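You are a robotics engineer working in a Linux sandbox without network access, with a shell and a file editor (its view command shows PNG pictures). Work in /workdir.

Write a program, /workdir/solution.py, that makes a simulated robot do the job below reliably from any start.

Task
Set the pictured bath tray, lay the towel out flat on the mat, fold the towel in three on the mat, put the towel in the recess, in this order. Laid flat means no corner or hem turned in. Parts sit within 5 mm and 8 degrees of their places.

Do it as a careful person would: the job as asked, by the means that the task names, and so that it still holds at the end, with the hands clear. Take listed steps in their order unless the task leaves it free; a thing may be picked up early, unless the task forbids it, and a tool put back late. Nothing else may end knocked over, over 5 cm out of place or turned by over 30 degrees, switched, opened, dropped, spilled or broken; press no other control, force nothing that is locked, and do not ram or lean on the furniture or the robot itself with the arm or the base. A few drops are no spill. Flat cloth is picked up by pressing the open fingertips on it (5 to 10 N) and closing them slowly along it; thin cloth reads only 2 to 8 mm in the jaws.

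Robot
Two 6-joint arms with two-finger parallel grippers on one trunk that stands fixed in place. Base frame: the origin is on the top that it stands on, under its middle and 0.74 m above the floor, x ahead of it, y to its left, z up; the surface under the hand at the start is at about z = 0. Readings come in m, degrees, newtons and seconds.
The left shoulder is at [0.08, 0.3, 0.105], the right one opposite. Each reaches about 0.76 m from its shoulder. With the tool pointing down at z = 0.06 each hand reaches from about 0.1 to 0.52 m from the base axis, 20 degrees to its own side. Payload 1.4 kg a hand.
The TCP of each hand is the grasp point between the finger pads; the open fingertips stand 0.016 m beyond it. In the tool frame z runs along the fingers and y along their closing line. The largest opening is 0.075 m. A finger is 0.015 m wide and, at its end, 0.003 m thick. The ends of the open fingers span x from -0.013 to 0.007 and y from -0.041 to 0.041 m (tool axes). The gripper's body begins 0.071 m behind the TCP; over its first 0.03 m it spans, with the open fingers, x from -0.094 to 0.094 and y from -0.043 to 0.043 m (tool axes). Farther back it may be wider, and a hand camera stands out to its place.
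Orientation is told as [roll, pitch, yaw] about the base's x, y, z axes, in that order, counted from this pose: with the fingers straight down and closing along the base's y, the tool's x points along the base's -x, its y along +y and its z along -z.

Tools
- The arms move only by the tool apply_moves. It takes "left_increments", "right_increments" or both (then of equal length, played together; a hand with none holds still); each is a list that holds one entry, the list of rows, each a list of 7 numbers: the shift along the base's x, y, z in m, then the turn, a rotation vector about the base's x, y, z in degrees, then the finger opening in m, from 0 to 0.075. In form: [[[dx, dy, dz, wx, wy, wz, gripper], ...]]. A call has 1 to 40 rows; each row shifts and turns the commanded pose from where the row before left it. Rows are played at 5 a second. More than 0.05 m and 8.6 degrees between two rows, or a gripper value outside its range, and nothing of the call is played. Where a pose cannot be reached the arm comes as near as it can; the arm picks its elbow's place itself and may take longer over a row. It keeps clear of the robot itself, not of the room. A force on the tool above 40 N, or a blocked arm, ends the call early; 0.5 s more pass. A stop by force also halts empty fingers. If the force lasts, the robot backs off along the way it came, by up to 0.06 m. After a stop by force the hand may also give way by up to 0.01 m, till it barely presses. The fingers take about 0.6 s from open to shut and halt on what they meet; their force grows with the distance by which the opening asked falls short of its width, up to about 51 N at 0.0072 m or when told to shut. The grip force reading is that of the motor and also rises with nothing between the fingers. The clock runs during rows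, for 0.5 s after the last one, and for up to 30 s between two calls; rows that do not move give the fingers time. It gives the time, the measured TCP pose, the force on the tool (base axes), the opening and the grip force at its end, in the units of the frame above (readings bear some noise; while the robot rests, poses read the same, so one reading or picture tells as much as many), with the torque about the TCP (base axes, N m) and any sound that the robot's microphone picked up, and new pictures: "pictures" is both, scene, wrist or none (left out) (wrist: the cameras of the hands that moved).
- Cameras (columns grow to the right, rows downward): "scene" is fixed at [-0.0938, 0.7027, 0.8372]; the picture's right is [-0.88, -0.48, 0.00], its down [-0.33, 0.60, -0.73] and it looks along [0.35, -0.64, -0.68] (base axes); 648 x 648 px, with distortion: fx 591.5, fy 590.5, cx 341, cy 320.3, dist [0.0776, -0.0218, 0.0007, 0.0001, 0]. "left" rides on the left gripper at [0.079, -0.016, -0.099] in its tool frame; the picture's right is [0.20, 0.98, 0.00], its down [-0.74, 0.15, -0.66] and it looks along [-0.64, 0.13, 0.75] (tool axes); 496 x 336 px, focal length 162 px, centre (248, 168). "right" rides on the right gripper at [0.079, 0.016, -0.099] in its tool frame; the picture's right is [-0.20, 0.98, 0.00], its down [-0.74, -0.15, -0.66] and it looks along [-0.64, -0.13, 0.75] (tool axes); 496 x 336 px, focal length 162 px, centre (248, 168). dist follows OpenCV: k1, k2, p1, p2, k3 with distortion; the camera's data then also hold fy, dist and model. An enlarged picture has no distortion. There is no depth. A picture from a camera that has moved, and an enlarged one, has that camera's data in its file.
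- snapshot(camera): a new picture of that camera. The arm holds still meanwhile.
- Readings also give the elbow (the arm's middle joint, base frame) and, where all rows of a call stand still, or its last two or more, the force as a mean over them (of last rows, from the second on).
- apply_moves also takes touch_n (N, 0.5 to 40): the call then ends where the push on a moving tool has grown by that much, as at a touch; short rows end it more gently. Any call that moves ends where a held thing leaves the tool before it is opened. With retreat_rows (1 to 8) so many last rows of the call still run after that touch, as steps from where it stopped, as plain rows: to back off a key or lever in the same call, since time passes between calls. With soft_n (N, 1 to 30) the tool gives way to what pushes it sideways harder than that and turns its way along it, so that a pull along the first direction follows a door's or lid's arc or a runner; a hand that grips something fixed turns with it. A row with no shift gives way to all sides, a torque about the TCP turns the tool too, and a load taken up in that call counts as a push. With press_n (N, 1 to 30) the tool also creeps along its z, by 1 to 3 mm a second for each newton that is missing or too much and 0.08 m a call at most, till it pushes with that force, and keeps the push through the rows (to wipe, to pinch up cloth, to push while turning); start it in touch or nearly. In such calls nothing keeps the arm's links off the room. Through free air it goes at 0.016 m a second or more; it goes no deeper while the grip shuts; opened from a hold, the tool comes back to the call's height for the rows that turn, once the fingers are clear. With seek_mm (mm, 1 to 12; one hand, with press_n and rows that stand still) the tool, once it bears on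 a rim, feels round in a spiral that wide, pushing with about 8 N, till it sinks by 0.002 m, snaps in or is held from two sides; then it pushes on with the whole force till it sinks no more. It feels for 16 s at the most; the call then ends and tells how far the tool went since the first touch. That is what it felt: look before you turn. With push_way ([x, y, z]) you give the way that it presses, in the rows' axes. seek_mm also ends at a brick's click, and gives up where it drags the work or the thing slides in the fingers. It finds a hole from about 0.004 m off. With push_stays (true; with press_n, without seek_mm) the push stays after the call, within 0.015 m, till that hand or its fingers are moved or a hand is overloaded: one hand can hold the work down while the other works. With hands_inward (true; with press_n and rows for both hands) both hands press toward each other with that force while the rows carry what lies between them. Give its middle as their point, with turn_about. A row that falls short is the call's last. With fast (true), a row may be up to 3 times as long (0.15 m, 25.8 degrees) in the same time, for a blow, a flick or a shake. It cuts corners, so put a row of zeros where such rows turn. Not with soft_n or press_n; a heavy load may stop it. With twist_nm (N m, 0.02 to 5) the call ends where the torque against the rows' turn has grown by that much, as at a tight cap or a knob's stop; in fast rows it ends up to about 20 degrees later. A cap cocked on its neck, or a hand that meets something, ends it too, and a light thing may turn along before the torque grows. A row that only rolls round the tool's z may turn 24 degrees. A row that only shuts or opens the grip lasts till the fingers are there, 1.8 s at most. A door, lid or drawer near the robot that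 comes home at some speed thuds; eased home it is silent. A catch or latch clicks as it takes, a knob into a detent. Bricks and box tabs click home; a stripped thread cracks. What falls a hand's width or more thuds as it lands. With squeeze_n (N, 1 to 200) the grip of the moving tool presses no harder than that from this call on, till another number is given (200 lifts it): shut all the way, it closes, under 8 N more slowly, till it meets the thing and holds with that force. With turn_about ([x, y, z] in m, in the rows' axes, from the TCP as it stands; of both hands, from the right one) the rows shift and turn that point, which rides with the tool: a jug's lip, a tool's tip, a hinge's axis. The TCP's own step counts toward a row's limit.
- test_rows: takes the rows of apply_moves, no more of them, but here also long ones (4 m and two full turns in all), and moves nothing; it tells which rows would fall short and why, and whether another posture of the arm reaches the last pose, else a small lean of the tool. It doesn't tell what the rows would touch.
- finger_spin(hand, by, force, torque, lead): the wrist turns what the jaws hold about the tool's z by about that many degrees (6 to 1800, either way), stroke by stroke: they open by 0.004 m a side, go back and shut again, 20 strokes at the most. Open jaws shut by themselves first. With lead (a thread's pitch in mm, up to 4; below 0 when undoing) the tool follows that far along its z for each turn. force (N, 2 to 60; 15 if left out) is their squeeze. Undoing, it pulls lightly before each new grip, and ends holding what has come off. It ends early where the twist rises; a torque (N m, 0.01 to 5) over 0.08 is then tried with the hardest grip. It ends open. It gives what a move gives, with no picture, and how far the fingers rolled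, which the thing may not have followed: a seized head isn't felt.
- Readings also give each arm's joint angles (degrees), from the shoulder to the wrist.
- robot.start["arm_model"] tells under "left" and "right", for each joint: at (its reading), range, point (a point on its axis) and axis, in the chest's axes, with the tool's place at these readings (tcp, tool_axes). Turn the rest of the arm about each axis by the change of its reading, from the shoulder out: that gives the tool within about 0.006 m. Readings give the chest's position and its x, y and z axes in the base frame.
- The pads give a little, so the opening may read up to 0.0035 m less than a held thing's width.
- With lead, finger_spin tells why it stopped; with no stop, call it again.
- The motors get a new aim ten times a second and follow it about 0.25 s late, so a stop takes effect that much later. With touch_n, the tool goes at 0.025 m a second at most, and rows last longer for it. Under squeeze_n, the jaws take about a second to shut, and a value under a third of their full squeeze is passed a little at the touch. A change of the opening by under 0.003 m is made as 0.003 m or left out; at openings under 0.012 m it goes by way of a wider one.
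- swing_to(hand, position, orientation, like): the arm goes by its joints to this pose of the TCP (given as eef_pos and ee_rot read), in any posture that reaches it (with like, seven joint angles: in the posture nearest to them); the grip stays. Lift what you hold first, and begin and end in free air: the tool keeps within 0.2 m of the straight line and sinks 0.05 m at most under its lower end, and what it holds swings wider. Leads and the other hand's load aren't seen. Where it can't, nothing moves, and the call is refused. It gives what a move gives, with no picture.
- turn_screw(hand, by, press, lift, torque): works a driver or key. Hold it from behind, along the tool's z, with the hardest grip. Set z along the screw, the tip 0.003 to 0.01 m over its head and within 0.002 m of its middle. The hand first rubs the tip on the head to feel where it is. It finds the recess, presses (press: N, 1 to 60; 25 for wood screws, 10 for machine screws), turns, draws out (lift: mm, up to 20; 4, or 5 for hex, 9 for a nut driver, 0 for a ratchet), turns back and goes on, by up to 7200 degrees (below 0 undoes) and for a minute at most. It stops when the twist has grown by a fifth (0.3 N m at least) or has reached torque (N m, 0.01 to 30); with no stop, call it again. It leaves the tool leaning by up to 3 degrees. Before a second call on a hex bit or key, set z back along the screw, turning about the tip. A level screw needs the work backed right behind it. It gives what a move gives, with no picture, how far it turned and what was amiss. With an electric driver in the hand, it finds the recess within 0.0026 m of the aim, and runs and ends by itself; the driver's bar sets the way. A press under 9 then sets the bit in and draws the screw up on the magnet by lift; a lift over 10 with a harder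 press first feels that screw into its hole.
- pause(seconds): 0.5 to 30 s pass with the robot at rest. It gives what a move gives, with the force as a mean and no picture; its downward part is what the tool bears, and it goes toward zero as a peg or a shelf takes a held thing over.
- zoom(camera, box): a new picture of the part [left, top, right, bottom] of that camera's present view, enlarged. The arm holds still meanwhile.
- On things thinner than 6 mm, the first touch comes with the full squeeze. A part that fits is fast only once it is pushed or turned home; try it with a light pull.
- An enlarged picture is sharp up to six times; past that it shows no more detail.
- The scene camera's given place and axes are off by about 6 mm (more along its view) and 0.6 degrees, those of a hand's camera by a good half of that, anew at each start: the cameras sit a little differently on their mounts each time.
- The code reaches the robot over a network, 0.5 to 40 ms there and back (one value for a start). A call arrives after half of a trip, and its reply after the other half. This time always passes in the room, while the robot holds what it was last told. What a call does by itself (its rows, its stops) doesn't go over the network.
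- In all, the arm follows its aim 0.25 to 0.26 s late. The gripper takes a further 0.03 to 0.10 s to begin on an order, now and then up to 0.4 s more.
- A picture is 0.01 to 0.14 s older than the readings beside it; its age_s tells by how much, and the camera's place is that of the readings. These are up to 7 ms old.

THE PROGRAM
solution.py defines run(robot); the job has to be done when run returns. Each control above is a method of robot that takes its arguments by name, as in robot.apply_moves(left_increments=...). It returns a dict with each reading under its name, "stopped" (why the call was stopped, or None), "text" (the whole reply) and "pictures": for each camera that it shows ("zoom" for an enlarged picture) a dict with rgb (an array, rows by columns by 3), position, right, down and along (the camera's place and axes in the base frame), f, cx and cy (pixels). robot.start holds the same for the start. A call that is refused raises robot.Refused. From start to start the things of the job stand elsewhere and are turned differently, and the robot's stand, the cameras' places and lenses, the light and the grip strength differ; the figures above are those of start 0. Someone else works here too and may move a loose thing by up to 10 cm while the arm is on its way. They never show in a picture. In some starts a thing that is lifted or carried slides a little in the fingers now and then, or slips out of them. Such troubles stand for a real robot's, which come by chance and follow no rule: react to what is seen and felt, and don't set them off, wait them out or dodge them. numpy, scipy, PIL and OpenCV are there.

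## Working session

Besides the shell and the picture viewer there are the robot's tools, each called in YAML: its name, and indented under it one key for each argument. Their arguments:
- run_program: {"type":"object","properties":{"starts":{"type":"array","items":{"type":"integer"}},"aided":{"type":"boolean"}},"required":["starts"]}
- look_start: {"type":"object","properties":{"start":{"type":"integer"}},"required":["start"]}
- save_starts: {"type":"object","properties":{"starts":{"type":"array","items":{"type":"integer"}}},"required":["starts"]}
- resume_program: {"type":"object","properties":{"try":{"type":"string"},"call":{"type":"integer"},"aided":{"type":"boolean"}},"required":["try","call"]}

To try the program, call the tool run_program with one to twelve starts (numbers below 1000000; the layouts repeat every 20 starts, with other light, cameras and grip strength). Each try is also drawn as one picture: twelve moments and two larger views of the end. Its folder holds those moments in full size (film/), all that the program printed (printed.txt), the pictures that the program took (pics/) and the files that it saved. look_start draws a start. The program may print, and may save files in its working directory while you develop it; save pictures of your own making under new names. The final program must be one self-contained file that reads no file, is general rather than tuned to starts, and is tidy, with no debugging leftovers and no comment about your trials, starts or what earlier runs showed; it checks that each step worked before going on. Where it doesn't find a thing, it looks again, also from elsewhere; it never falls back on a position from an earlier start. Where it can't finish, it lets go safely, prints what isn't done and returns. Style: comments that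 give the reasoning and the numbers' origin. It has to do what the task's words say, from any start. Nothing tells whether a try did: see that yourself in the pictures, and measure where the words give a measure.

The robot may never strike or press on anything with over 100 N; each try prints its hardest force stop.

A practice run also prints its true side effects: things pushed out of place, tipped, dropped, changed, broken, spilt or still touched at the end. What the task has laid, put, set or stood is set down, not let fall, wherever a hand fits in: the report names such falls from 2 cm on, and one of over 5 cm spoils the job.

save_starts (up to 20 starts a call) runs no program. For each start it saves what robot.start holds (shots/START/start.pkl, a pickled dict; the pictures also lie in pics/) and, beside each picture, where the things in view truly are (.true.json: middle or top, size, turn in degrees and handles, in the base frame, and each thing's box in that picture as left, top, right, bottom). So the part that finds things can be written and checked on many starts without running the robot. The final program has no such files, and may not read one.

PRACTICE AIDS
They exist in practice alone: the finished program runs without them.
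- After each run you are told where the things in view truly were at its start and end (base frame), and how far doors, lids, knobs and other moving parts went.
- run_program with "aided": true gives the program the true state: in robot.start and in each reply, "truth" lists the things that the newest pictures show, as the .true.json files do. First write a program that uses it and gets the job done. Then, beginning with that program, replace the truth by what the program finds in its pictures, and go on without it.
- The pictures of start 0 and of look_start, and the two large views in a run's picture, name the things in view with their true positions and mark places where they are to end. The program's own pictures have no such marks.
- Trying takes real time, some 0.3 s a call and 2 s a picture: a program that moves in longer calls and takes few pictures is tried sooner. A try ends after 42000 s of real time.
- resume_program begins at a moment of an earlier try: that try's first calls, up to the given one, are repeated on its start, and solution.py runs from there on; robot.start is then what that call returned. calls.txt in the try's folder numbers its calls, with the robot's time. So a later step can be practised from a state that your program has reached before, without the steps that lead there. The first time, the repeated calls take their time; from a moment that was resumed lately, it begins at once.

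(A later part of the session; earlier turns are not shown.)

```bash
cd /workdir; cat src/e_tray.py
```

```text
# ---------------------------------------------------------------- setting the tray

SURE = 0.85  # a score of `Thing.confirm` that the right thing nearly always passes
# Newtons. 12 is many times any part's weight, and gentle enough for the card tub; the long dish
# needs more, or it swings between the fingertips.
SQUEEZE = collections.defaultdict(lambda: 12, dish=25)
DISH_WALL = 0.004
# The height of each part's foot above that of what it sits in or on.
FLOOR = {"mouthwash": 0.008, "lotion": 0.008, "bath oil": 0.008, "tub": 0.012,
         "lid": 0.066, "dish": 0.017, "soap": 0.0115}
RESTS_ON = {"lid": "tub", "soap": "dish"}
# How high above its foot each part is held: the tall ones at the TCP, the flat ones at the
# fingertips, which then stay above the table and above the rim of what receives them.
HOLD_HEIGHT = {"mouthwash": 0.052, "lotion": 0.052, "bath oil": 0.052, "tub": 0.046,
               "lid": 0.004, "dish": 0.009, "soap": 0.011}

# Where a part is to stand, the height of the rim round that place, and what it rests on.
Place = collections.namedtuple("Place", "frame rim support")
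# The hand's poses at a part and clear above it, and how wide the fingers stand in between.
Reach = collections.namedtuple("Reach", "cost tool hover opening width")


def holds(thing):
    """Ways to hold a part, grouped by what stays the same when it is turned into its place.

    Each is the tool's pose in the part's frame; the fingers lean only about their closing line."""
    groups = {}
    for spin in range(0, 360, 12 if thing.round else 90):
        lengthwise = not thing.round and spin % 180 == 90
        width, middles = 2 * thing.half[0 if lengthwise else 1], [0.0]
        if width > 0.06:  # the dish is too long for the jaws, but its end walls can be pinched
            width, middles = DISH_WALL, (thing.half[0] - DISH_WALL / 2) * np.array([-1, 1])
        for tilt, middle in itertools.product(range(-56, 57, 7), middles):
            axes = tool_axes(spin * DEG, tilt * DEG)
            pad = [0, 0, 0] if thing.height > 0.04 else bearing_edge(tilt * DEG)
            hold = pose([middle, 0, HOLD_HEIGHT[thing.name]] - axes @ pad, axes)
            groups.setdefault((tilt, width, np.sign(middle * axes[0, 1])), []).append(hold)
    return groups


def strain(arm, q):
    """A cost for postures near a joint's limit or with the wrist turned far."""
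    margins = np.minimum(q - arm.limits[:, 0], arm.limits[:, 1] - q)
    margins[2] = q[2] - 28 * DEG
    return float(np.maximum(1 - margins / (15 * DEG), 0).sum() + abs(q[4] - 90 * DEG) / 3 + abs(q[5]) / 8)


def sits(thing, goal, frame):
    """Whether a part is in its place, with a little to spare on the task's 5 mm and 8 degrees."""
    off = inverse(goal) @ frame
    turn = 0.0 if thing.round else wrap(heading(off[:3, 0]), math.pi)
    return norm(off[:2, 3]) < 0.0045 and abs(off[2, 3]) < 0.004 and off[2, 2] > math.cos(6 * DEG) and abs(turn) < 7 * DEG


class TraySetter:
    """Finds the loose parts and puts each into its place with the arm on the tray's side."""

    def __init__(self, rig):
        self.rig, self.room = rig, rig.room
        self.arm = min(rig.arms, key=lambda arm: norm(arm.foot[:2] - rig.survey.tray[:2, 3]))
        self.parts = {thing.name: thing for thing in tray_parts()}
        self.placed, self.missed = [], []  # names of the parts that are in place, and of those that were moved
        self.held = self.grasp = self.width = None  # the part in the hand, its pose there, its width
        self.tried = []  # the hand's axes at the earlier picks of the present part

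    def seat(self, thing):
        """The place where a part belongs."""
        tray, floor = self.rig.survey.tray, FLOOR[thing.name]
        if thing.name in HOLE_X:
            return Place(tray @ pose([HOLE_X[thing.name], ROW_Y, floor]), TRAY_TOP, "tray")
        if thing.name == "dish":
            return Place(tray @ flat_pose(POCKET_X, ROW_Y, 90 * DEG, floor), TRAY_TOP, "tray")
        base = self.parts[RESTS_ON[thing.name]]
        if base.name not in self.placed:
            raise Trouble(f"the {thing.name} has no {base.name} to go on")
        x, y, _ = base.middle
        z = FLOOR[base.name]
        return Place(flat_pose(x, y, heading(base.frame[:3, 0]), z + floor), z + base.height, base.name)

    def parking(self, thing):
        """A free place on the table, in easy reach, at which to set a part down and take it anew."""
        spots = self.spots(wide=False)[::7]
        spots = spots[abs(np.linalg.norm(spots - self.arm.foot, axis=1) - 0.33) < 0.07]

        def worth(spot):  # 8 cm of room are enough; beyond that, near the tray is better
            room = self.room.clearance(as_balls([spot + 0.01 * UP]), ("table", thing.name))
            return min(room, 0.08) - 0.05 * norm(spot - self.rig.survey.tray[:3, 3])

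        spot = max(spots, key=worth)
        return Place(flat_pose(*spot[:2], self.arm.bearing(spot)), 0.0, "table")

    # -- finding

    def spots(self, wide):
        """Where loose parts may be: beside the tray, or else anywhere within the arm's reach."""
        tray, arm = self.rig.survey.tray, self.arm
        spots = apply(tray, table_grid((-0.36, 0.36), (-0.6, 0.3) if wide else (-0.42, -0.13), 0.006).reshape(-1, 3))
        local, from_foot = apply(inverse(tray), spots), spots[:, :2] - arm.foot[:2]
        on_tray = (abs(local[:, :2]) < TRAY_HALF).all(axis=1)
        in_recess = (abs(local[:, :2] - [0, RECESS_Y]) < RECESS_HALF).all(axis=1)
        spots[:, 2] = np.select([in_recess, on_tray], [RECESS_FLOOR, TRAY_TOP])
        on_foot_plate = (abs(from_foot) < [0.06, 0.115]).all(axis=1)
        return spots[~on_foot_plate & (np.linalg.norm(from_foot, axis=1) < 0.72) & (card_clearance(spots, tray) > 0.01)]

    def take_stock(self, wanted):
        """Find the parts that are still loose, from new sides and farther round till `wanted` is sure."""
        loose = [name for name in ("lid", "mouthwash", "bath oil", "tub", "lotion", "soap", "dish")
                 if name not in self.placed]  # the most distinct ones first
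        views = []
        for count in range(1, 12):
            spots = self.spots(wide=count > 7)
            if wanted.frame is not None and count <= 7:  # it can't be far from where it last was
                around = self.spots(wide=True)
                around = around[np.linalg.norm(around[:, :2] - wanted.middle[:2], axis=1) < 0.16]
                spots = around if count > 4 else np.unique(np.vstack([spots, around]).round(6), axis=0)
            views.append(self.rig.look_at(self.arm, spots[::len(spots) // 70 + 1], 0.33, 70 * DEG, views[-3:]))
            if count < 3:
                continue
            found = {name: self.parts[name] for name in self.placed}
            for thing in (self.parts[name] for name in loose):
                frame, score = self.find(thing, views[-3:], spots, found.values())
                note('stock', count, thing.name, round(score, 2), err(self.rig, thing, frame))
                if score > SURE:
                    thing.frame, found[thing.name] = frame, thing
                elif thing is not wanted and thing.name in self.room.things and not self.gone(thing, views[-3:]):
                    found[thing.name] = thing
            self.room.things = found
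            self.room.note_strangers(views[-3:], self.spots(wide=True))
            if len(found) == len(self.parts) or (wanted.name in found and count > 3):
                return
        raise Trouble(f"the {wanted.name} was not found")

    def find(self, thing, views, spots, others):
        """A part's best pose and score: where it last was, else upright, else fallen over, else leaning."""
        views = [view.without([other.corners() for other in others]) for view in views]
        for other in others:
            spots = spots[other.distance(spots) > 0.012]
        best = (None, -math.inf) if thing.frame is None else thing.confirm(thing.frame, views)
        if best[1] < SURE + 0.4:
            upright = thing.search(views, spots)
            if upright[1] > best[1] + 0.3 * (best[1] > SURE):
                best = upright
        # The more poses are tried, the better some other thing fits, so these need a higher score.
        if best[1] < SURE:
            frame, score = thing.search(views, spots, fallen=True)
            best = max(best, (frame, score - 0.25), key=lambda entry: entry[1])
        if best[1] < SURE and thing.frame is not None:
            frame, score = thing.search_leaning(views)
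            best = max(best, (frame, score - 0.1), key=lambda entry: entry[1])
        return best

    def gone(self, thing, views):
        """Whether a part is missing from a place that the pictures show well."""
        views = [view.without([other.corners() for other in self.room.things.values() if other is not thing])
                 for view in views if norm(thing.middle - view.eye) < 0.4]
        return thing.match(thing.frame, views)[1] > 0.8 and thing.climb([thing.frame], views, 0.004)[1] < 0.12

    def inspect(self, thing, frame):
        """A whole and an enlarged picture of a part at about this pose; the rest is masked in the second."""
        view = self.rig.look(self.arm, [thing.corners(frame)])
        close = self.rig.look_closer(self.arm, view, (thing.corners(frame)[::5, None] + 0.022 * BALL[::5]).reshape(-1, 3))
        distance = norm(apply(frame, thing.height / 2 * UP) - view.eye)
        return view, close.without([other.corners() for other in self.room.things.values()
                                    if other is not thing and norm(other.middle - view.eye) < distance - 0.03])

    # -- planning

    def reach(self, thing, frame, hold, width, near, inserting):
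        """The best straight way between a hover and a hold on a part at this pose, or None."""
        rig, arm, tool = self.rig, self.arm, frame @ hold
        if abs(tool[2, 1]) > 0.15 or (inserting and arm.solve(shifted(tool, 0.035 * UP)) is None):
            return None
        load = [apply(inverse(hold), thing.skin)]
        rise = max(thing.corners(frame)[:, 2].max() + 0.02 - tips_of(tool)[2], 0.06)
        best = None
        for back in (UP, UP - tool[:3, 2], -tool[:3, 2])[:1 if tool[2, 2] < -0.99 else 3]:
            hover = shifted(tool, rise * back / max(back[2], 0.3))
            way = [arm.solve(between(tool, hover, share)) for share in (0, 0.35, 0.7, 1)]
            if any(q is None for q in way):
                continue
            for slack, penalty in ((0.016, 0), (0.009, 0.4)) if inserting else ((0.03, 0), (0.018, 0.4)):
                opening = min(width + slack, FULL_OPEN)
                gap = min(rig.gap(arm, q, opening, load, near=(*near, thing.name)) for q in way)
                cost = (strain(arm, way[0]) + strain(arm, way[-1])) / 2 + 0.3 * (back is not UP)
                cost += 2.5 * max(1 - gap / 0.018, 0) ** 2 + penalty
                if not inserting:  # a hold that has not worked is unlikely to work again
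                    cost += 0.5 * sum(norm(axes - tool[:3, :3]) < 0.25 for axes in self.tried)
                if gap > 0.002 and (best is None or cost < best.cost):
                    best = Reach(cost, tool, hover, opening, width)
                if gap > 0.015:
                    return best
        return best

    def best_reach(self, thing, options, width, near, inserting=False):
        """The cheapest reach among (pose of the part, hold) options; the least strained are tried first."""
        postures = [(self.arm.solve(frame @ hold, 4 * DEG), frame, hold) for frame, hold in options]
        ranked = sorted(((strain(self.arm, q), frame, hold) for q, frame, hold in postures if q is not None),
                        key=lambda entry: entry[0])
        best = None
        for least, frame, hold in ranked:
            if best and least > best.cost:
                break
            reach = self.reach(thing, frame, hold, width, near, inserting)
            if reach and (best is None or reach.cost < best.cost):
                best = reach
        return best

    def plan_setting(self, thing, hold, width, place):
        step = 12 if thing.round or place.support == "table" else 180
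        options = [(place.frame @ flat_pose(0, 0, turn * DEG), hold) for turn in range(0, 360, step)]
        return self.best_reach(thing, options, width, ("table", "tray", place.support), inserting=True)

    def plan_picking(self, thing, place):
        """The best reach for the part among those that can also set it down at the place, or None."""
        near = ("table",) if thing.corners()[:, 2].min() < 0.003 else ("table", "tray", "tub", "dish")
        least, best = math.inf, None
        for (tilt, width, _), group in sorted(holds(thing).items(), key=lambda entry: abs(entry[0][0])):
            # Upright fingers across the part's short side give the surest hold.
            cost = abs(tilt) / 45 + 0.5 * (width > 2 * thing.half[1]) + 2.0 * (width == DISH_WALL)
            picking = cost < least and self.best_reach(thing, [(thing.frame, hold) for hold in group], width, near)
            if picking and cost + picking.cost < least:
                setting = self.plan_setting(thing, group[0], width, place)
                if setting and cost + picking.cost + setting.cost < least:
                    least, best = cost + picking.cost + setting.cost, picking
        return best

    # -- doing

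    def holding(self):
        return self.held is not None and abs(self.arm.width - self.width) < min(0.006, 0.75 * self.width)

    def pick(self, thing, place, reach):
        """Take a part, after a last look from above it, so that it can be set down at the place."""
        rig, arm = self.rig, self.arm
        for looks_left in (2, 1, 0):
            if reach is None:
                raise Trouble(f"the {thing.name} is out of reach")
            note('pick plan', thing.name, round(reach.cost, 1), 'tilt', round(math.asin(-reach.tool[2, 0]) / DEG), reach.opening, place.support)
            rig.travel(arm, arm.solve(reach.hover), reach.opening, rest=1)
            view, close = self.inspect(thing, thing.frame)
            frame, score = thing.refind(close)
            note('last look', view.fitted, round(score, 2), err(rig, thing, frame))
            if score < 0.8 * SURE:
                raise Trouble(f"the {thing.name} is no longer where it was")
            for other in self.room.things.values():  # a part that has been moved may now be in the way
                if other.name not in (thing.name, *self.placed, *self.missed) and self.gone(other, [view]):
                    self.missed.append(other.name)
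                    raise Trouble(f"the {other.name} is no longer where it was")
            change, thing.frame = frame @ inverse(thing.frame), frame
            if thing.round and frame[2, 2] > 0.9:  # its turn means nothing
                change = pose(frame[:3, 3] - (inverse(change) @ frame)[:3, 3])
            tool, hover = change @ reach.tool, change @ reach.hover
            if norm(tool[:3, 3] - reach.tool[:3, 3]) < 0.012 or not looks_left:
                break
            reach = self.plan_picking(thing, place)
        self.tried.append(reach.tool[:3, :3])
        # The picture tells where the hand truly is; the moves are made relative to that.
        local = arm.camera() @ inverse(view.frame)
        aim, tool, hover = apply(inverse(frame), tool[:3, 3]), local @ tool, local @ hover
        rig.slide({arm: between(hover, tool, 0.25)})
        rig.slide({arm: tool}, step=0.018)
        rig.settle({arm: tool}, 0.0015)
        grasp = inverse(arm.hand()) @ local @ frame
        rig.set_grip({arm: 0.0}, rest=2, squeeze_n=SQUEEZE[thing.name])
        grasp[1, 3] -= apply(grasp, aim)[1]  # the fingers centre what they grip
        self.held, self.grasp, self.width = thing, grasp, reach.width
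        del self.room.things[thing.name]
        note('gripped', arm.width, reach.width, err(rig, thing, thing.frame))
        if not self.holding():
            self.let_go(reach.opening, hover)
            raise Trouble(f"the fingers missed the {thing.name}")
        rig.slide({arm: between(tool, hover, min(1.0, 0.04 / (hover[2, 3] - tool[2, 3])))}, step=0.02)

    def let_go(self, opening, hover):
        self.held = None
        self.rig.set_grip({self.arm: opening}, rest=1)
        self.rig.slide({self.arm: hover}, step=0.022)

    def track(self):
        """Refit the held part's pose in the hand. Returns what turns a true pose into one for the arm's model."""
        arm, thing = self.arm, self.held
        if not self.holding():
            raise Trouble(f"the {thing.name} has slipped out of the fingers")
        view, close = self.inspect(thing, arm.hand() @ self.grasp)
        local = arm.camera() @ inverse(view.frame)
        hand = inverse(local) @ arm.hand()
        expected = hand @ self.grasp
        frame, share = thing.refind_held(expected, close, hand)
        note('held', view.fitted, round(share, 2), 'at', (frame[:3, 3] * 1000).round(1), 'moved', ((frame - expected)[:3, 3] * 1000).round(1), err(self.rig, thing, frame))
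        thing.frame = frame if share > 0.3 else expected
        self.grasp = inverse(hand) @ thing.frame
        return local

    def carry_over(self, place):
        """Bring the held part above the place. Returns the reach, and the pose that the part is to get."""
        rig, arm, thing = self.rig, self.arm, self.held
        reach = self.plan_setting(thing, inverse(self.grasp), self.width, place)
        if reach is None:
            raise Trouble(f"the {thing.name} cannot be brought to its place as it is held")
        goal = arm.solve(shifted(reach.tool, (place.rim - place.frame[2, 3] + 0.016) * UP))
        load = apply(self.grasp, thing.skin)
        if self.room.clearance(as_balls(apply(arm.hand(), load))) < 0.006:  # it would drag along what it is in
            rig.sweep({arm: [shifted(arm.hand(), 0.03 * UP)]}, step=0.015)
        rig.travel(arm, goal, rest=1, load=[load], near=("table",))
        return reach, reach.tool @ self.grasp

    def set_down(self, place):
        """Lower the held part into its place, looking at it between the moves, and let go."""
        rig, arm, thing = self.rig, self.arm, self.held
        depth = place.rim - place.frame[2, 3]
        probe = min(depth, 0.007)  # shallow enough not to tip a part that lands on the rim
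        # A miss is first put down to the arm's drift on the way down. After that the aim is
        # moved, first along the line of sight, where pictures are least sure.
        nudges = [np.array(nudge) * 0.002 for nudge in ((0, 0), (0, 0), (1, 0), (-1, 0), (0, 1), (0, -1))]
        reach, local, aimed, drift = None, self.track(), 0, np.zeros(3)
        for _ in range(24):
            if reach is None or norm((goal @ inverse(self.grasp) - reach.tool)[:3]) > 0.2:  # it has turned in the hand
                reach, goal = self.carry_over(place)
                local, aimed = self.track(), 0
                continue
            sight = unit((goal[:3, 3] - arm.camera()[:3, 3]) * [1, 1, 0])
            aim, grasp = shifted(goal, nudges[0] @ [sight, np.cross(UP, sight)]), self.grasp
            tool = local @ shifted(aim, -drift) @ inverse(grasp)
            over = shifted(tool, (depth + 0.003) * UP)
            if norm((arm.hand() - over)[:3, 3]) > 0.003 and aimed < 3:
                rig.slide({arm: over}, step=0.01)
                rig.settle({arm: over}, 0.0012)
                local, aimed = self.track(), aimed + 1
                continue
            rig.slide({arm: shifted(tool, (depth - probe) * UP)}, step=0.005, rest=1)
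            local = self.track()
            note('probe', ((thing.frame[:3, 3] - goal[:3, 3]) * 1000).round(1), round((arm.hand() - tool)[2, 3] * 1000, 1), depth - probe, 'drift', (drift * 1000).round(1), LOG[-3][2].get('right_ft_force'))
            if thing.frame[2, 3] < place.rim - probe + 0.004 and thing.frame[2, 2] > math.cos(7 * DEG):
                rig.slide({arm: shifted(arm.hand(), (goal[2, 3] - thing.frame[2, 3] - 0.001) * UP)}, step=0.005, rest=1)
                note('down', round((arm.hand() - tool)[2, 3] * 1000, 1), LOG[-1][2].get('right_ft_force'))
                thing.frame = inverse(local) @ arm.hand() @ self.grasp
                return self.let_go(reach.opening, shifted(arm.hand(), (reach.hover - reach.tool)[:3, 3]))
            drift = np.clip(drift + 0.8 * (inverse(local) @ arm.hand() @ grasp - aim)[:3, 3] * [1, 1, 0], -0.004, 0.004)
            rig.slide({arm: shifted(arm.hand(), 0.016 * UP)}, step=0.01)
            local, aimed, nudges = self.track(), 0, nudges[1:]
            if not nudges:
                break
        raise Trouble(f"the {thing.name} does not go into its place")

    def check(self, thing, goal):
        """Measure where a part has come to rest, from more sides before it counts as misplaced or lost."""
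        rig, views, closes = self.rig, [], []
        self.room.things[thing.name] = thing
        for count in range(3):
            if count:
                rig.travel(self.arm, rig.lookout(self.arm, thing.corners()[::9], 0.16, 50 * DEG, views), AJAR, rest=1)
            view, close = self.inspect(thing, goal)
            views, closes = views + [view], closes + [close]
            frame, score = thing.refind_set(goal, closes)
            note('CHECK', thing.name, count, view.fitted, round(score, 2), ((frame[:3, 3] - goal[:3, 3]) * 1000).round(1), err(self.rig, thing, frame), TRUTH.get(NAMES[thing.name], {}).get('centre'))
            if score > 0.7 * SURE and sits(thing, goal, frame):
                break
        if score <= 0.7 * SURE:
            raise Trouble(f"the {thing.name} is not where it was set down")
        thing.frame = frame

    def free_hand(self):
        """After trouble: set down whatever is still held, as low as it can go, and raise the hand."""
        rig, arm, thing = self.rig, self.arm, self.held
        if self.holding():
            with excused():
                return self.set_down(self.parking(thing))
        if self.holding():
            skin = apply(arm.hand() @ self.grasp, thing.skin)
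            drop = next(z for z in np.arange(0, 1, 0.002) if self.room.clearance(as_balls(skin - z * UP)) < 0.001)
            with excused():
                rig.sweep({arm: [shifted(arm.hand(), -drop * UP)]}, step=0.01)
            thing.frame = arm.hand() @ self.grasp
        opening = max(arm.grip, min(self.width + 0.016, FULL_OPEN)) if thing else arm.grip
        self.held = None
        with excused():
            rig.set_grip({arm: opening}, rest=1)
            rig.sweep({arm: [shifted(arm.hand(), max(0.13 - arm.hand()[2, 3], 0.01) * UP)]}, step=0.022)

    def put(self, thing):
        """Put a part into its place, starting over from a new look whenever something goes wrong."""
        self.tried = []
        for attempts_left in range(6, -1, -1):
            place = self.seat(thing)
            if thing.name not in self.room.things:
                self.take_stock(thing)
            if sits(thing, place.frame, thing.frame):
                return self.placed.append(thing.name)
            if attempts_left == 0:
                raise Trouble(f"the {thing.name} could not be put in its place")
            try:
                reach = self.plan_picking(thing, place)
                if reach is None:
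                    place = self.parking(thing)
                    reach = self.plan_picking(thing, place)
                self.pick(thing, place, reach)
                self.set_down(place)
                self.check(thing, thing.frame if place.support == "table" else place.frame)
            except Trouble as trouble:
                print(f"Trying again: {trouble}.")
                note('TROUBLE', trouble)
                self.room.things.pop(thing.name, None)
                self.free_hand()

    def missing(self):
        return [thing for thing in self.parts.values() if thing.name not in self.placed]

    def review(self):
        """Look along the parts that were put in, and strike off those that are no longer there."""
        things, views = [self.parts[name] for name in self.placed], []
        for _ in range(3 if things else 0):
            views.append(self.rig.look_at(self.arm, np.array([thing.middle for thing in things]), 0.2, 50 * DEG, views))
        for thing in reversed(things):  # a part that still bears its lid or soap is there too, if half hidden
            if not any(RESTS_ON.get(name) == thing.name for name in self.placed) and self.gone(thing, views):
                note('GONE', thing.name)
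                self.placed.remove(thing.name)
                del self.room.things[thing.name]
```

```bash
cd /workdir; cat dev/rec.py; echo ------; cat dev/e7.py; echo -----; cat dev/e8.py; echo ----; cat dev/p1.py dev/build.py; cat dev/lib.py; ls; ls tries 2>/dev/null | tail -30
```

```text
# ---------------- dev harness
import pickle,time,traceback
np.set_printoptions(precision=3,suppress=True,linewidth=170)
LOG=[];TRUTH={};NOTES=[];T0=time.time();CLOCK=[0.0]
class Rec:
    def __init__(s,r):
        s.r=r;s.start=r.start;s.Refused=r.Refused;s.n=0
        s.keep('start',{},r.start)
    def keep(s,name,kw,rep):
        for t in rep.get('truth') or []: TRUTH[t['name']]=dict(t,seen=len(LOG))
        CLOCK[0]=rep.get('time_s',CLOCK[0])
        d={k:v for k,v in rep.items() if k!='pictures'}
        d['pictures']={c:dict(p,rgb=cv2.imencode('.jpg',np.asarray(p['rgb'])[...,::-1],[cv2.IMWRITE_JPEG_QUALITY,96,cv2.IMWRITE_JPEG_SAMPLING_FACTOR,cv2.IMWRITE_JPEG_SAMPLING_FACTOR_444])[1].tobytes()) for c,p in (rep.get('pictures') or {}).items()}
        LOG.append((name,kw,d,time.time()-T0))
    def __getattr__(s,name):
        def call(**kw):
            if CLOCK[0]>CAP[0]: raise TimeUp()
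            rep=getattr(s.r,name)(**kw);s.keep(name,kw,rep);return rep
        return call
def note(*a):
    line=f'[{len(LOG)-1} {CLOCK[0]:.0f}s] '+' '.join(str(x) for x in a);NOTES.append(line)
def save_log(extra=None):
    pickle.dump(dict(log=LOG,extra=extra),open('log.pkl','wb'));open('notes.txt','w').write('\n'.join(NOTES)+'\n')
def layout(robot):
    p=np.r_[robot.start['left_eef_pos'],robot.start['right_eef_pos'],robot.start['pictures']['scene']['position']]
    return int(np.argmin(np.abs(np.array(KEYS)-p).sum(axis=1)))
NAMES={'mouthwash':'mouthwash bottle','lotion':'lotion bottle','bath oil':'bath oil bottle','tub':'cotton bud tub','lid':'tub lid','dish':'soap dish','soap':'soap bar'}
def to_survey(rig):
    rec=TRUTH['recess'];return rig.survey.tray@inverse(flat_pose(rec['top'][0],rec['top'][1],(rec['yaw']+90)*DEG)@pose([0,-RECESS_Y,0]))
def err(rig,thing,frame):
    t=TRUTH.get(NAMES[thing.name])
    if not t or 'recess' not in TRUTH: return '?'
    e=(apply(frame,thing.height/2*UP)-apply(to_survey(rig),t['centre']))*1000
    return f"err({e[0]:.0f},{e[1]:.0f},{e[2]:.0f}) tilt {math.acos(min(1,frame[2,2]))/DEG:.0f}/{t['tilt']}"+('' if thing.round else f" yaw {wrap(heading(frame[:3,0])-heading(to_survey(rig)[:3,0])-t['yaw']*DEG,math.pi)/DEG:.0f}")+(f" old{len(LOG)-1-t['seen']}" if len(LOG)-1-t['seen']>2 else '')
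FOLD=dict(off=.008,less=.07,z=.022,top=.05,bias=.003,tolerances=(.012,.014,.018))
CAP=[1100]
class TimeUp(BaseException): pass
_print=print
def print(*a):
    if not str(a[0]).startswith(('Trying','Trouble')): _print(*a)
CARRY=dict(inset=.012,opening=.045,slope=12,z=.012)
def towel_truth(rig):
    t=TRUTH.get('towel')
    if not t or 'recess' not in TRUTH: return ''
    return f"| open {t['lies_open']} top {t['top_z']} "+' '.join('(%.0f,%.0f,%.0f)'%tuple(c*1000) for c in apply(to_survey(rig),t['own_corners']))
def state(rig,t):
    r=LOG[-1][2]
    note(t,*[f"{a.name[0]}: tip{(tips_of(a.hand())*1000).round()} F{r.get(a.name+'_ft_force')} w{a.width}" for a in rig.arms if a.grip<.07 and a.grip!=AJAR])
def peek(rig,tag):
    p=rig.robot.start['pictures']['scene'];v=View(p,camera_pose(p));c=sum(tips_of(a.hand()) for a in rig.arms)/2;c[2]/=2
    u=v.project(c);h=min(324,max(54,.24*p['f']/v.depth(c)));u=np.clip(u,h,648-h)
    rig.robot.zoom(camera='scene',box=[int(u[0]-h),int(u[1]-h),int(u[0]+h),int(u[1]+h)]);note('PEEK',tag)
    if tag in('folded','opened','lifted'):
        a=rig.right;rig.look_closer(a,View(rig.robot.start['pictures'][a.name],a.camera()),tips_of(a.hand())+.06*BALL)
------
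def run(robot):
    lay=layout(robot);robot=Rec(robot);note(lay)
    try:
        rig=Rig(robot);find_workplace(rig)
        calibrate_over(rig, rig.right, rig.survey.tray, (-0.14, 0.15), (-0.09, 0.1))
        calibrate_over(rig, rig.left, rig.survey.mat, (-0.18, 0.19), (-0.25, 0))
        TowelHandler(rig).work();print('done')
    except TimeUp: print('time up')
    except Exception: note(traceback.format_exc());print(traceback.format_exc()[-100:])
    print(round(CLOCK[0]))
    save_log()
-----
job=run
def run(robot):
    lay=layout(robot);robot=Rec(robot);note(lay)
    try: job(robot)
    except TimeUp: print('time up')
    except Exception: note(traceback.format_exc());print(traceback.format_exc()[-200:])
    print(round(CLOCK[0]))
    save_log()
----
import re
def sub(f,a,b,n=1):
    s=open('/workdir/src/'+f).read();assert s.count(a)>=1,(f,a[:60]);assert n==0 or s.count(a)==n,(f,a[:60],s.count(a));open('/workdir/src/'+f,'w').write(s.replace(a,b))
def cut(f,a,z,b):
    """replace from the start of a up to the start of z"""
    s=open('/workdir/src/'+f).read();i=s.index(a);j=s.index(z,i) if z else len(s);open('/workdir/src/'+f,'w').write(s[:i]+b+s[j:])
import sys,glob,pickle,numpy as np
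src=''.join(open(f).read() for f in sorted(glob.glob('/workdir/src/*.py'))).rstrip()+'\n'
if len(sys.argv)>1:
    K=[]
    for i in range(20):
        s=pickle.load(open(f'/workdir/shots/{i}/start.pkl','rb'));K.append(np.r_[s['left_eef_pos'],s['right_eef_pos'],s['pictures']['scene']['position']].round(3).tolist())
    src+=f'KEYS={K}\n'+open('/workdir/dev/rec.py').read()+''.join(open(f).read() for f in sys.argv[1:])
open('/workdir/solution.py','w').write(src);compile(src,'s','exec');print(len(src.split('\n')),'lines')
import sys,glob,json,pickle,os,time
import numpy as np,cv2
for _f in sorted(glob.glob('/workdir/src/*.py')): exec(compile(open(_f).read(),_f,'exec'))
np.set_printoptions(precision=3,suppress=True,linewidth=170)
def start(i): return pickle.load(open(f'/workdir/shots/{i}/start.pkl','rb'))
def truth0(i):
    T={}
    for c in ['scene','left','right']:
        for t in json.load(open(f'/workdir/shots/{i}/pics/000_{c}.true.json'))['things']: T[t['name']]=t
    return T
def loadpic(path):
    c=json.load(open(path+'.json'));c['rgb']=cv2.imread(path+'.png')[...,::-1].copy();return c
def dots(view,pts,k=2,col=(255,0,0),im=None):
    if im is None: im=cv2.resize(view.rgb[...,::-1],None,fx=k,fy=k,interpolation=cv2.INTER_CUBIC)
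    for u,v in np.clip(pts,-99,9999)*k: cv2.circle(im,(int(u),int(v)),1,col,-1)
    return im
def tile(ims,cols,out='/workdir/v/s.png'):
    h=max(i.shape[0] for i in ims);w=max(i.shape[1] for i in ims);rows=-(-len(ims)//cols);c=np.zeros((rows*h,cols*w,3),np.uint8)
    for k,i in enumerate(ims): c[k//cols*h:k//cols*h+i.shape[0],k%cols*w:k%cols*w+i.shape[1]]=i
    cv2.imwrite(out,c)
def label(im,t):
    im=np.ascontiguousarray(im);cv2.putText(im,t,(3,13),0,.45,(0,0,0),3);cv2.putText(im,t,(3,13),0,.45,(0,255,255),1);return im
def load(run):
    d=pickle.load(open(f'/workdir/runs/{run}/log.pkl' if not run.endswith('pkl') else run,'rb'))
    return d['log'],d['extra']
def unpack(rep):
    rep=dict(rep);rep['pictures']={c:dict(p,rgb=cv2.imdecode(np.frombuffer(p['rgb'],np.uint8),1)[...,::-1].copy()) for c,p in rep['pictures'].items()};return rep
class Stub:
    def snapshot(s,camera): return s.rep
    def zoom(s,**k): return s.rep
def walk(run):
    """redo the calibration along a log; yields (index, arm, view, is_zoom, truth, rig)"""
    log,_=load(run);st=Stub();st.start=unpack(log[0][2]);rig=Rig(st);truth={};views=[];last={}
    for k,(name,kw,rep,wall) in enumerate(log):
        for t in rep.get('truth') or []: truth[t['name']]=dict(t,seen=k)
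        if 'left_ee_rot' in rep:
            for a in rig.arms:a.read(rep)
        if name not in('snapshot','zoom'): continue
        st.rep=rep=unpack(rep)
        if kw['camera']=='scene':
            p=list(rep['pictures'].values())[0];views.append(View(p,camera_pose(p)));yield k,None,views[-1],name=='zoom',truth,rig;continue
        arm=getattr(rig,kw['camera'])
        if name=='zoom':
            v=rig.view(arm,rep['pictures']['zoom']).at(last[arm].frame);v.fitted=last[arm].fitted;yield k,arm,v,True,truth,rig;continue
        v=last[arm]=rig.look(arm)
        if rig.survey is None:
            views.append(v)
            if arm is rig.right:
                tray=find_rectangle(views,like_wood,TRAY_HALF,TRAY_TOP);mat=find_rectangle(views,like_mat,np.full(2,MAT_HALF),0.0)
                rig.survey=Survey(rig.arms,tray,mat);rig.room=Room(rig.survey)
                for a,w in zip(rig.arms,views[-2:]):
                    w=w.at(a.camera());w.frame,w.fitted=rig.survey.locate(w,a,a.q);last[a]=w;yield k,a,w,False,truth,rig
        else: yield k,arm,v,False,truth,rig
def to_est(rig,truth):
    """transform from the true base frame to the survey's frame (through the tray)"""
    rec=truth['recess'];return rig.survey.tray@inverse(flat_pose(rec['top'][0],rec['top'][1],(rec['yaw']+90)*DEG)@pose([0,-RECESS_Y,0]))
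def overlay(v,rig,k=1):
    P=np.vstack([apply(rig.survey.tray,np.vstack([TRAY_RIM,TRAY_HOLLOWS])[:,:3]),apply(rig.survey.mat,MAT_RIM[:,:3])]);P=P[v.depth(P)>.02][::2]
    im=cv2.resize(v.rgb[...,::-1],None,fx=k,fy=k,interpolation=cv2.INTER_CUBIC)
    for u,w in np.clip(v.project(P),-9,9999)*k:
        if 0<=int(w)<im.shape[0] and 0<=int(u)<im.shape[1]: im[int(w),int(u)]=(0,0,255)
    return im
def ortho(v,xr,yr,step=.002,z=0.0):
    g=table_grid(xr,yr,step)[::-1,::-1]+z*UP;px=v.project(g);im=v.sample(px,v.rgb.astype(np.float32))*((px>0)&(px<v.size)).all(axis=-1)[...,None]
    return np.ascontiguousarray(im[...,::-1].astype(np.uint8)),lambda p:(int((g[0,0,1]-p[1])/step),int((g[0,0,0]-p[0])/step))
def runs(n): return sorted([os.path.basename(p) for p in glob.glob(f'/workdir/runs/{n}_*')],key=lambda s:int(s.split('start')[1]))
def cached():
    D=pickle.load(open('/workdir/dev/views.pkl','rb'))
    for run,L in D.items():
        for d in L:
            v=View.__new__(View);v.__dict__.update(d['view']);v.hidden=v.hidden.astype(np.float32);v.smooth=cv2.GaussianBlur(v.rgb.astype(np.float32),(0,0),.7);d['view']=v
        yield run,L
NAMES={'mouthwash':'mouthwash bottle','lotion':'lotion bottle','bath oil':'bath oil bottle','tub':'cotton bud tub','lid':'tub lid','dish':'soap dish','soap':'soap bar'}
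def draw(im,v,th,f,col,k=1):
    if v.depth(th.corners(f)).min()<.02: return
    for h in th.hulls:
        px=np.clip(v.project(apply(f,h))*k-.5,-9999,9999);cv2.polylines(im,[cv2.convexHull(px.round().astype(np.int32))],True,col,1)
def helds():
    L=pickle.load(open('/workdir/dev/held.pkl','rb'))
    for d in L:
        v=View.__new__(View);v.__dict__.update(d['view']);v.hidden=v.hidden.astype(np.float32);v.smooth=cv2.GaussianBlur(v.rgb.astype(np.float32),(0,0),.7);d['view']=v
    return L
def closes(names=None):
    L=[d for i in(0,1) for d in pickle.load(open(f'/workdir/dev/close{i}.pkl','rb')) if names is None or d['name'] in names]
    L.sort(key=lambda d:(int(d['run'].split('start')[1]),d['k']))
    return L
def cview(d):
    v=View.__new__(View);v.__dict__.update(d['view']);v.maps={};v.rgb=cv2.imdecode(np.frombuffer(v.rgb,np.uint8),1)
    v.hidden=np.unpackbits(v.hidden)[:v.rgb.shape[0]*v.rgb.shape[1]].reshape(v.rgb.shape[:2]).astype(np.float32);v.smooth=cv2.GaussianBlur(v.rgb.astype(np.float32),(0,0),.7);return v
def dishes(name='dish'):
    out=[]
    for d in closes(['dish','soap']):
        T=d['truth'];near=norm(np.subtract(T['soap']['centre'],T['dish']['centre'])[:2])<.025
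        if near: d['name']='soap'
        if d['name']==name: out.append(d)
    return out
def true_frame(d,th):
    t=d['truth'][th.name];return d['E']@flat_pose(t['centre'][0],t['centre'][1],t['yaw']*DEG,t['centre'][2]-th.height/2)
dev
pics
runs
shots
solution.py
src
start0
v
```

```bash
cd /workdir; sed -n 1,260p src/b_vision.py
```

```text
# ---------------------------------------------------------------- pictures

BALL = np.array([unit(way) for way in itertools.product((-1, 0, 1), repeat=3) if any(way)])


class View:
    """A picture with the pose of its camera and a mask of what the own hand hides."""

    def __init__(self, picture, frame, casts=None):
        """`casts` collects the table's hue as this camera has shown it so far."""
        self.frame = frame
        self.rgb = np.asarray(picture["rgb"])
        self.size = np.array(self.rgb.shape[1::-1])
        self.focal = np.array([picture["f"], picture.get("fy", picture["f"])])
        self.centre = np.array([picture["cx"], picture["cy"]])
        self.dist = picture.get("dist")
        self.smooth = cv2.GaussianBlur(self.rgb.astype(np.float32), (0, 0), 0.7)
        self.white = self.find_white([] if casts is None else casts)
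        self.hidden = np.zeros(self.rgb.shape[:2], np.float32)
        self.fitted = False  # whether tray or mat have confirmed the pose
        self.maps = {}

    def find_white(self, casts):
        """The table's colour: its hue is the commonest bright and nearly grey one, and stays
        with the camera; its brightness follows each picture's exposure."""
        pixels = self.smooth[::3, ::3].reshape(-1, 3)
        pixels = pixels[(pixels.max(axis=1) < 245) & (pixels[:, 1] > 110)]
        hues = tint(pixels, np.ones(3))[:, :2]
        counts, reds, blues = np.histogram2d(*hues.T, (30, 34), ((-0.1, 0.2), (-0.32, 0.02)), weights=pixels[:, 1] ** 3)
        red, blue = np.unravel_index(ndimage.gaussian_filter(counts, 1.2).argmax(), counts.shape)
        if counts.any() and len(casts) < 7:
            casts.append([reds[red] + 0.005, blues[blue] + 0.005])
        red, blue = np.median(casts, axis=0) if casts else (0.04, -0.14)
        table = pixels[np.linalg.norm(hues - [red, blue], axis=1) < 0.04, 1]
        green = np.clip(np.percentile(table, 65), 150, 220) if len(table) > 200 else 178.0
        return (green + 6) * np.exp([red, 0, blue]) - 6

    def at(self, frame):
        other = copy.copy(self)
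        other.frame = frame
        return other

    @property
    def eye(self):
        return self.frame[:3, 3]

    def depth(self, points):
        return (np.asarray(points) - self.eye) @ self.frame[:3, 2]

    def project(self, points):
        local = (np.asarray(points) - self.eye) @ self.frame[:3, :3]
        flat = local[..., :2] / np.maximum(local[..., 2:], 1e-3)
        if self.dist is not None:  # the tangential terms are below a tenth of a pixel
            square = np.minimum(np.sum(flat * flat, axis=-1, keepdims=True), 1.5)
            flat = flat * (1 + square * (self.dist[0] + square * (self.dist[1] + square * self.dist[4])))
        return flat * self.focal + self.centre

    def on_plane(self, pixels, z):
        """Where the pixels' rays meet a level plane (for cameras without distortion)."""
        flat = (np.asarray(pixels, float) - self.centre) / self.focal
        rays = np.concatenate([flat, np.ones_like(flat[..., :1])], axis=-1) @ self.frame[:3, :3].T
        return self.eye + rays * (z - self.eye[2]) / np.minimum(rays[..., 2:], -1e-3)

    def sample(self, pixels, image=None):
        image = self.smooth if image is None else image
        grid = np.clip(pixels - 0.5, -9, 9999).astype(np.float32).reshape(-1, pixels.shape[-2], 2)
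        values = cv2.remap(image, grid, None, cv2.INTER_LINEAR, borderMode=cv2.BORDER_REPLICATE)
        return values.reshape(pixels.shape[:-1] + image.shape[2:])

    def shows(self, pixels):
        inside = ((pixels > 1) & (pixels < self.size - 1)).all(axis=-1)
        return inside & (self.sample(pixels, self.hidden) < 0.1)

    def hide(self, points, rim=0.002):
        """Mask a convex solid, with a rim for the error of its place."""
        if self.depth(points).min() > 0.005:
            hull = cv2.convexHull(np.clip(self.project(points) - 0.5, -9999, 9999).round().astype(np.int32))
            cv2.fillConvexPoly(self.hidden, hull, 1.0)
            thickness = 2 * rim * self.focal[0] / self.depth(points).mean()
            cv2.polylines(self.hidden, [hull], True, 1.0, max(1, round(thickness)))

    def hide_balls(self, balls):
        for *centre, radius in balls:
            if self.depth(centre) > 1.3 * radius:
                self.hide(centre + radius * BALL)

    def tint(self, pixels):
        return tint(self.sample(pixels), self.white)

    def looks(self, likeness):
        """How much each pixel looks like a material."""
        if likeness not in self.maps:
            self.maps[likeness] = likeness(tint(self.smooth, self.white)).astype(np.float32)
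        return self.maps[likeness]

    def creases(self):
        """A map of thin edges, however faint, as vectors at twice the angle of their normals.

        Subtracting a blurred copy takes out broad shading, which runs one way over many pixels."""
        logs = cv2.GaussianBlur(np.log(self.rgb.astype(np.float32) + 12), (0, 0), 1.0)
        down, right = np.gradient(logs, axis=(0, 1))
        ways = np.stack([(right * right - down * down).mean(axis=2), 2 * (right * down).mean(axis=2)], axis=-1)
        ways /= np.linalg.norm(ways, axis=2, keepdims=True) + 0.015 ** 2  # grain makes slopes of about 0.015
        ways = cv2.GaussianBlur(ways, (0, 0), 1.5) - 0.7 * cv2.GaussianBlur(ways, (0, 0), 4)
        return ways * (self.hidden < 0.1)[..., None]

    def without(self, solids):
        """A copy in which these convex solids are masked too."""
        other = copy.copy(self)
        other.hidden = self.hidden.copy()
        for points in solids:
            other.hide(points)
        return other

    def telling(self, pixels):
        """Where the colour says something: not hidden, not burnt out, and not as dark as a motor."""
        colours = self.sample(pixels)
        return self.shows(pixels) & (colours.max(axis=-1) < 250) & (colours[..., 1] > 0.3 * self.white[1])


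def tint(rgb, white):
    """Log red/green, log blue/green and log brightness against the table's colour; then the raw colour.

    The first two hardly change in shadow or with the camera's colour cast."""
    red, green, blue = np.moveaxis(np.log((rgb + 6.0) / (white + 6.0)), -1, 0)
    return np.concatenate([np.stack([red - green, blue - green, green], axis=-1), rgb], axis=-1)


def above(value, limit, softness):
    return np.clip((value - limit) / (2 * softness) + 0.5, 0, 1)


def warmth(t):
    return t[..., 0] - t[..., 1]


def lightness(t):
    return t[..., 2]


def blueness(t):
    """Log blue/green, less the yellowness that shadows have here."""
    return t[..., 1] - 0.1 * np.minimum(t[..., 2], 0)


# How much a tint looks like each material, from 0 to 1. The limits lie between the tints that
# these materials and their usual backgrounds have in light and in shade.

def like_wood(t):
    return above(warmth(t), 0.35, 0.12) * above(t[..., 0], 0.0, 0.05)


def like_mat(t):
    return above(-t[..., 0], 0.17, 0.06) * above(-t[..., 1], -0.16, 0.05)


def like_towel(t):
    burnt_out = above(t[..., 5], 243, 5) * above(t[..., 5] - t[..., 3], 18, 6)
    return np.maximum(above(t[..., 1], 0.17, 0.06) * above(t[..., 1] - t[..., 0], 0.26, 0.08), burnt_out)


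def like_teal(t):
    return above(-t[..., 0], 0.42, 0.12) * above(t[..., 1] - 0.4 * t[..., 0], 0.05, 0.08)


def like_green(t):
    return above(-t[..., 0], 0.3, 0.08) * above(-t[..., 1] + 0.3 * t[..., 0], 0.02, 0.07)


def like_purple(t):
    return above(t[..., 0], 0.12, 0.06) * above(t[..., 1], 0.18, 0.1)


def like_card(t):
    return above(t[..., 0], 0.11, 0.04) * above(-t[..., 1], 0.25, 0.08) * above(-t[..., 2], 0.2, 0.15)


def like_soap(t):
    yellow = above(-blueness(t), 0.11, 0.05) * above(t[..., 2] - t[..., 1], -0.6, 0.2)
    burnt_out = above(t[..., 4], 243, 7)
    return np.maximum(yellow, burnt_out) * above(t[..., 0], -0.2, 0.05) * above(-t[..., 0] - 0.25 * t[..., 1], -0.06, 0.03)


def like_slate(t):
    cool = blueness(t) - t[..., 0]
    grey_blue = above(cool, 0.09, 0.04) * above(-blueness(t), -0.24, 0.04) * above(t[..., 0], -0.3, 0.06)
    return np.maximum(grey_blue, like_black(t))


def like_black(t):
    return above(-t[..., 2], 1.0, 0.3) * above(-abs(t[..., 0]), -0.25, 0.08) * above(-t[..., 1], -0.2, 0.08)


def like_pale(t):
    return above(-np.hypot(t[..., 0], blueness(t)), -0.14, 0.05) * above(t[..., 2], -0.9, 0.25)


def like_clutter(t):
    """Any colour but those of the grey table and of the blue strip that the robot stands on."""
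    strip = np.hypot(t[..., 0] + 0.15, blueness(t) - 0.28)
    return above(np.minimum(np.hypot(t[..., 0], blueness(t)), strip), 0.2, 0.04)


def table_grid(x_range, y_range, step):
    """Points on the table; the first index runs along x, the second along y."""
    x, y = np.meshgrid(np.arange(*x_range, step), np.arange(*y_range, step), indexing="ij")
    return np.stack([x, y, np.zeros_like(x)], axis=-1)


# ---------------------------------------------------------------- fitting models to edges

# A kind of edge is a function of the tints inside and outside it. It gives how well they fit,
# and whether the picture gets brighter (1), darker (-1) or changes in any way (0) going outward.

def wood_ends(inner, outer):
    return (warmth(inner) > 0.2) & (warmth(inner) > warmth(outer) + 0.13), 0


def wood_darkens(inner, outer):
    return warmth(inner) > 0.2, -1


def hollow_ends(inner, outer):
    return (warmth(inner) > 0.15) & (warmth(outer) > 0.15), 1


def mat_ends(inner, outer):
    return (inner[..., 0] < -0.12) & (outer[..., 0] > inner[..., 0] + 0.06), 0


@functools.cache
def material_ends(likeness):
    def kind(inner, outer):
        inside = likeness(inner)
        return 0.25 + 0.3 * inside + 0.45 * np.maximum(inside - likeness(outer), 0), 0
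    return kind


def find_edges(view, pixels, normals, kinds, reach):
    """For each sample, the offset along its normal to the best edge within its reach (or NaN)."""
    span = math.ceil(reach.max()) + 2
    steps = np.arange(-span, span + 0.1, 0.5)
    line = pixels[:, None] + steps[None, :, None] * normals[:, None]
    along = normals[:, None, ::-1] * [1, -1]
    colours = sum(view.sample(line + k * along) for k in (-1, 0, 1)) / 3
    steps = steps[4:-4]
    change, tints = colours[:, 5:-3] - colours[:, 3:-5], tint(colours, view.white)
    slope, fitting = np.linalg.norm(change, axis=2), np.zeros(change.shape[:2])
    for kind in set(kinds):
        rows = kinds == kind
        fitting[rows], sign = kind(tints[rows, :-8], tints[rows, 8:])
        if sign:
            slope[rows] = sign * change[rows].sum(axis=2) / math.sqrt(3)
    fitting *= (slope >= np.roll(slope, 1, axis=1)) & (slope >= np.roll(slope, -1, axis=1))
    fitting *= view.shows(line[:, 4:-4]) & (abs(steps) < reach[:, None])
    # Grain grows with the root of the brightness; beyond 3 times the grain, nearness counts more.
    strength = slope / np.sqrt(colours[:, 4:-4].mean(axis=2) + 10)
    score = np.minimum(strength, 2.4 + 0.2 * strength) * np.exp(-0.7 * (steps / reach[:, None]) ** 2) * fitting
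    rows, best = np.arange(len(pixels)), np.clip(score.argmax(axis=1), 1, len(steps) - 2)
    before, peak, after = slope[rows, best - 1], slope[rows, best], slope[rows, best + 1]
```

```bash
cd /workdir; cat dev/t57.py dev/t58.py; python3 dev/t57.py 013 17 | cut -c1-200 | head -40; grep -n "dish" runs/013_start13/notes.txt | cut -c1-160 | head -30
```

```text
import sys,re
for s in sys.argv[2:]:
    out=[]
    for l in open(f'/workdir/runs/{sys.argv[1]}_start{s}/notes.txt'):
        m=re.match(r'\[(\d+) (\d+)s\] (.*)',l)
        if not m: continue
        k,t,x=m.groups()
        if x.startswith('TOWEL ') and 'size' in x:
            g=re.match(r'TOWEL (\w+) (\d) (\w+) ([\d.]+) size \[([^\]]*)\] fill ([\d.]+) blunt ([\d.]+) short ([\d.]+) at \[([^\]]*)\] (-?\d+)(?: \| open ([\d.]+))?',x)
            sz=[round(float(v)*1000) for v in g[5].split()];at=[round(float(v)*1000) for v in g[9].split()]
            out.append(f'<{k}: {float(g[4]):.2f}/{g[11]} {sz[0]}x{sz[1]} b{float(g[7])*1000:.0f} @{at[0]},{at[1]},{g[10]}>')
        elif x.startswith('span'): p=x.split();out.append(f'LAY{p[3]}(s{p[1][2:]}{p[2][0]} h{p[6][2:]} r{p[4][2:]})')
        elif x.startswith('tow '): out.append('TOW'+x.split()[1])
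        elif x.startswith('fold '): out.append('FOLD'+x.split()[1])
        elif x.startswith('  widths'): out.append('w'+re.sub(r'0\.|\s+(?=\])|(?<=\[)\s+','',x[9:x.index(']')+1]))
        elif x.startswith('  carry'): out.append('carry')
        elif x.startswith(('TROUBLE','FAILED')): out.append('!'+x[8:50].replace('the ','')+'!')
        elif x.startswith(('TRAY DONE','FLAT','FOLDED')): out.append(x[:9].strip()+f'@{t}')
        elif x.startswith('tray loose'): out.append('loose'+x.split()[3][0])
    print(f'## {s}:',' '.join(out))
from lib import *
import re
# per fold: last left & right width views, peeks, and the result zoom
ims=[]
for a in sys.argv[2:]:
    s,which=a.split(':');log,_=load(f'{sys.argv[1]}_start{s}');N=[re.match(r'\[(\d+) \d+s\] (.*)',l) for l in open(f'../runs/{sys.argv[1]}_start{s}/notes.txt')];N=[(int(m[1]),m[2]) for m in N if m]
    F=[i for i,(k,x) in enumerate(N) if x.startswith('PEEK folded')]
    for w in which.split(','):
        i=F[int(w)];k=N[i][0];kw=[kk for kk,x in N[:i] if x.startswith('  widths')][-1];ke=[kk for kk,x in N[i:] if x.startswith('TOWEL')][0]
        for j in (kw-1,kw,k,ke):
            p=list(unpack(log[j][2])['pictures'].values())[0];im=p['rgb'][...,::-1];im=cv2.resize(im,None,fx=300/im.shape[0],fy=300/im.shape[0],interpolation=cv2.INTER_AREA);ims.append(label(im,f'{s}:{j} {log[j][1]["camera"]}'))
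tile(ims,4)
## 17: !a move was stopped in row 4 (right hand): ! TRAY DONE@275 looseF looseF <235: 0.26/0.25 155x212 b29 @444,440,21> !fingers have no hold on towel! <256: 0.26/0.25 156x207 b28 @445,438,7> <283: 0
8:[19 41s] stock 3 dish 1.27 err(1,0,-0) tilt 0/0 yaw -0
15:[21 48s] stock 4 dish 1.39 err(-0,-0,-1) tilt 0/0 yaw -2
60:[134 138s] stock 3 dish 1.37 err(-0,-0,-1) tilt 0/0 yaw -0
67:[136 147s] stock 4 dish 1.41 err(0,0,-1) tilt 0/0 yaw 1
101:[219 247s] stock 3 dish 1.6 err(-0,-0,-2) tilt 0/0 yaw 1
122:[267 301s] pick plan dish 0.1 tilt 21 0.075 table
131:[290 326s] CHECK dish 0 True 2.09 [ 0.3 -1.5  0.8] err(-0,-1,1) tilt 1/0 yaw -0 [0.307, -0.451, 0.009]
132:[290 326s] pick plan dish 0.0 tilt 1 0.075 table
141:[315 351s] CHECK dish 0 True 2.16 [ 0.2 -1.2  0.6] err(0,-1,1) tilt 1/0 yaw -1 [0.304, -0.458, 0.009]
142:[315 351s] pick plan dish 0.0 tilt 15 0.075 table
151:[338 374s] CHECK dish 0 True 1.97 [ 0.4 -1.5  0.5] err(-0,-1,1) tilt 1/0 yaw -0 [0.306, -0.459, 0.009]
152:[338 374s] pick plan dish 0.5 tilt 0 0.075 table
161:[365 400s] CHECK dish 0 True 2.19 [-0.9 -1.7  1.2] err(-1,-1,1) tilt 1/0 yaw -0 [0.304, -0.457, 0.009]
162:[365 400s] pick plan dish 0.0 tilt 29 0.075 table
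171:[391 426s] CHECK dish 0 True 2.03 [-0.2 -1.4  0.2] err(-1,-2,1) tilt 1/0 yaw 0 [0.31, -0.46, 0.009]
172:[391 426s] pick plan dish 0.3 tilt -13 0.075 table
181:[415 452s] CHECK dish 0 True 1.89 [ 0.8 -1.1 -1. ] err(1,-1,0) tilt 1/0 yaw -0 [0.305, -0.458, 0.009]
182:[415 452s] FAILED the dish could not be put in its place
183:[417 455s] FAILED the soap has no dish to go on
184:[425 470s] pick plan dish 0.2 tilt 1 0.075 table
193:[449 502s] CHECK dish 0 True 2.26 [-0.2 -0.8  0.2] err(-0,-1,1) tilt 1/0 yaw -0 [0.305, -0.456, 0.009]
194:[449 502s] pick plan dish 0.0 tilt 1 0.075 table
203:[475 527s] CHECK dish 0 True 2.25 [-0.5 -0.9 -0. ] err(1,-1,1) tilt 1/0 yaw 0 [0.305, -0.457, 0.009]
204:[475 527s] pick plan dish 0.0 tilt 15 0.075 table
213:[501 552s] CHECK dish 0 True 2.07 [ 0.6 -1.   0.1] err(-1,-0,1) tilt 0/0 yaw -0 [0.307, -0.458, 0.009]
214:[501 552s] pick plan dish 0.5 tilt 0 0.075 table
223:[527 577s] CHECK dish 0 True 2.12 [ 0.1 -1.6  0.1] err(1,-1,1) tilt 1/0 yaw -0 [0.304, -0.456, 0.009]
224:[527 577s] pick plan dish 0.0 tilt 29 0.075 table
233:[553 603s] CHECK dish 0 True 1.98 [ 1.6 -2.   0.4] err(-0,-1,1) tilt 1/0 yaw -1 [0.308, -0.459, 0.009]
234:[553 603s] pick plan dish 0.3 tilt -13 0.075 table
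```

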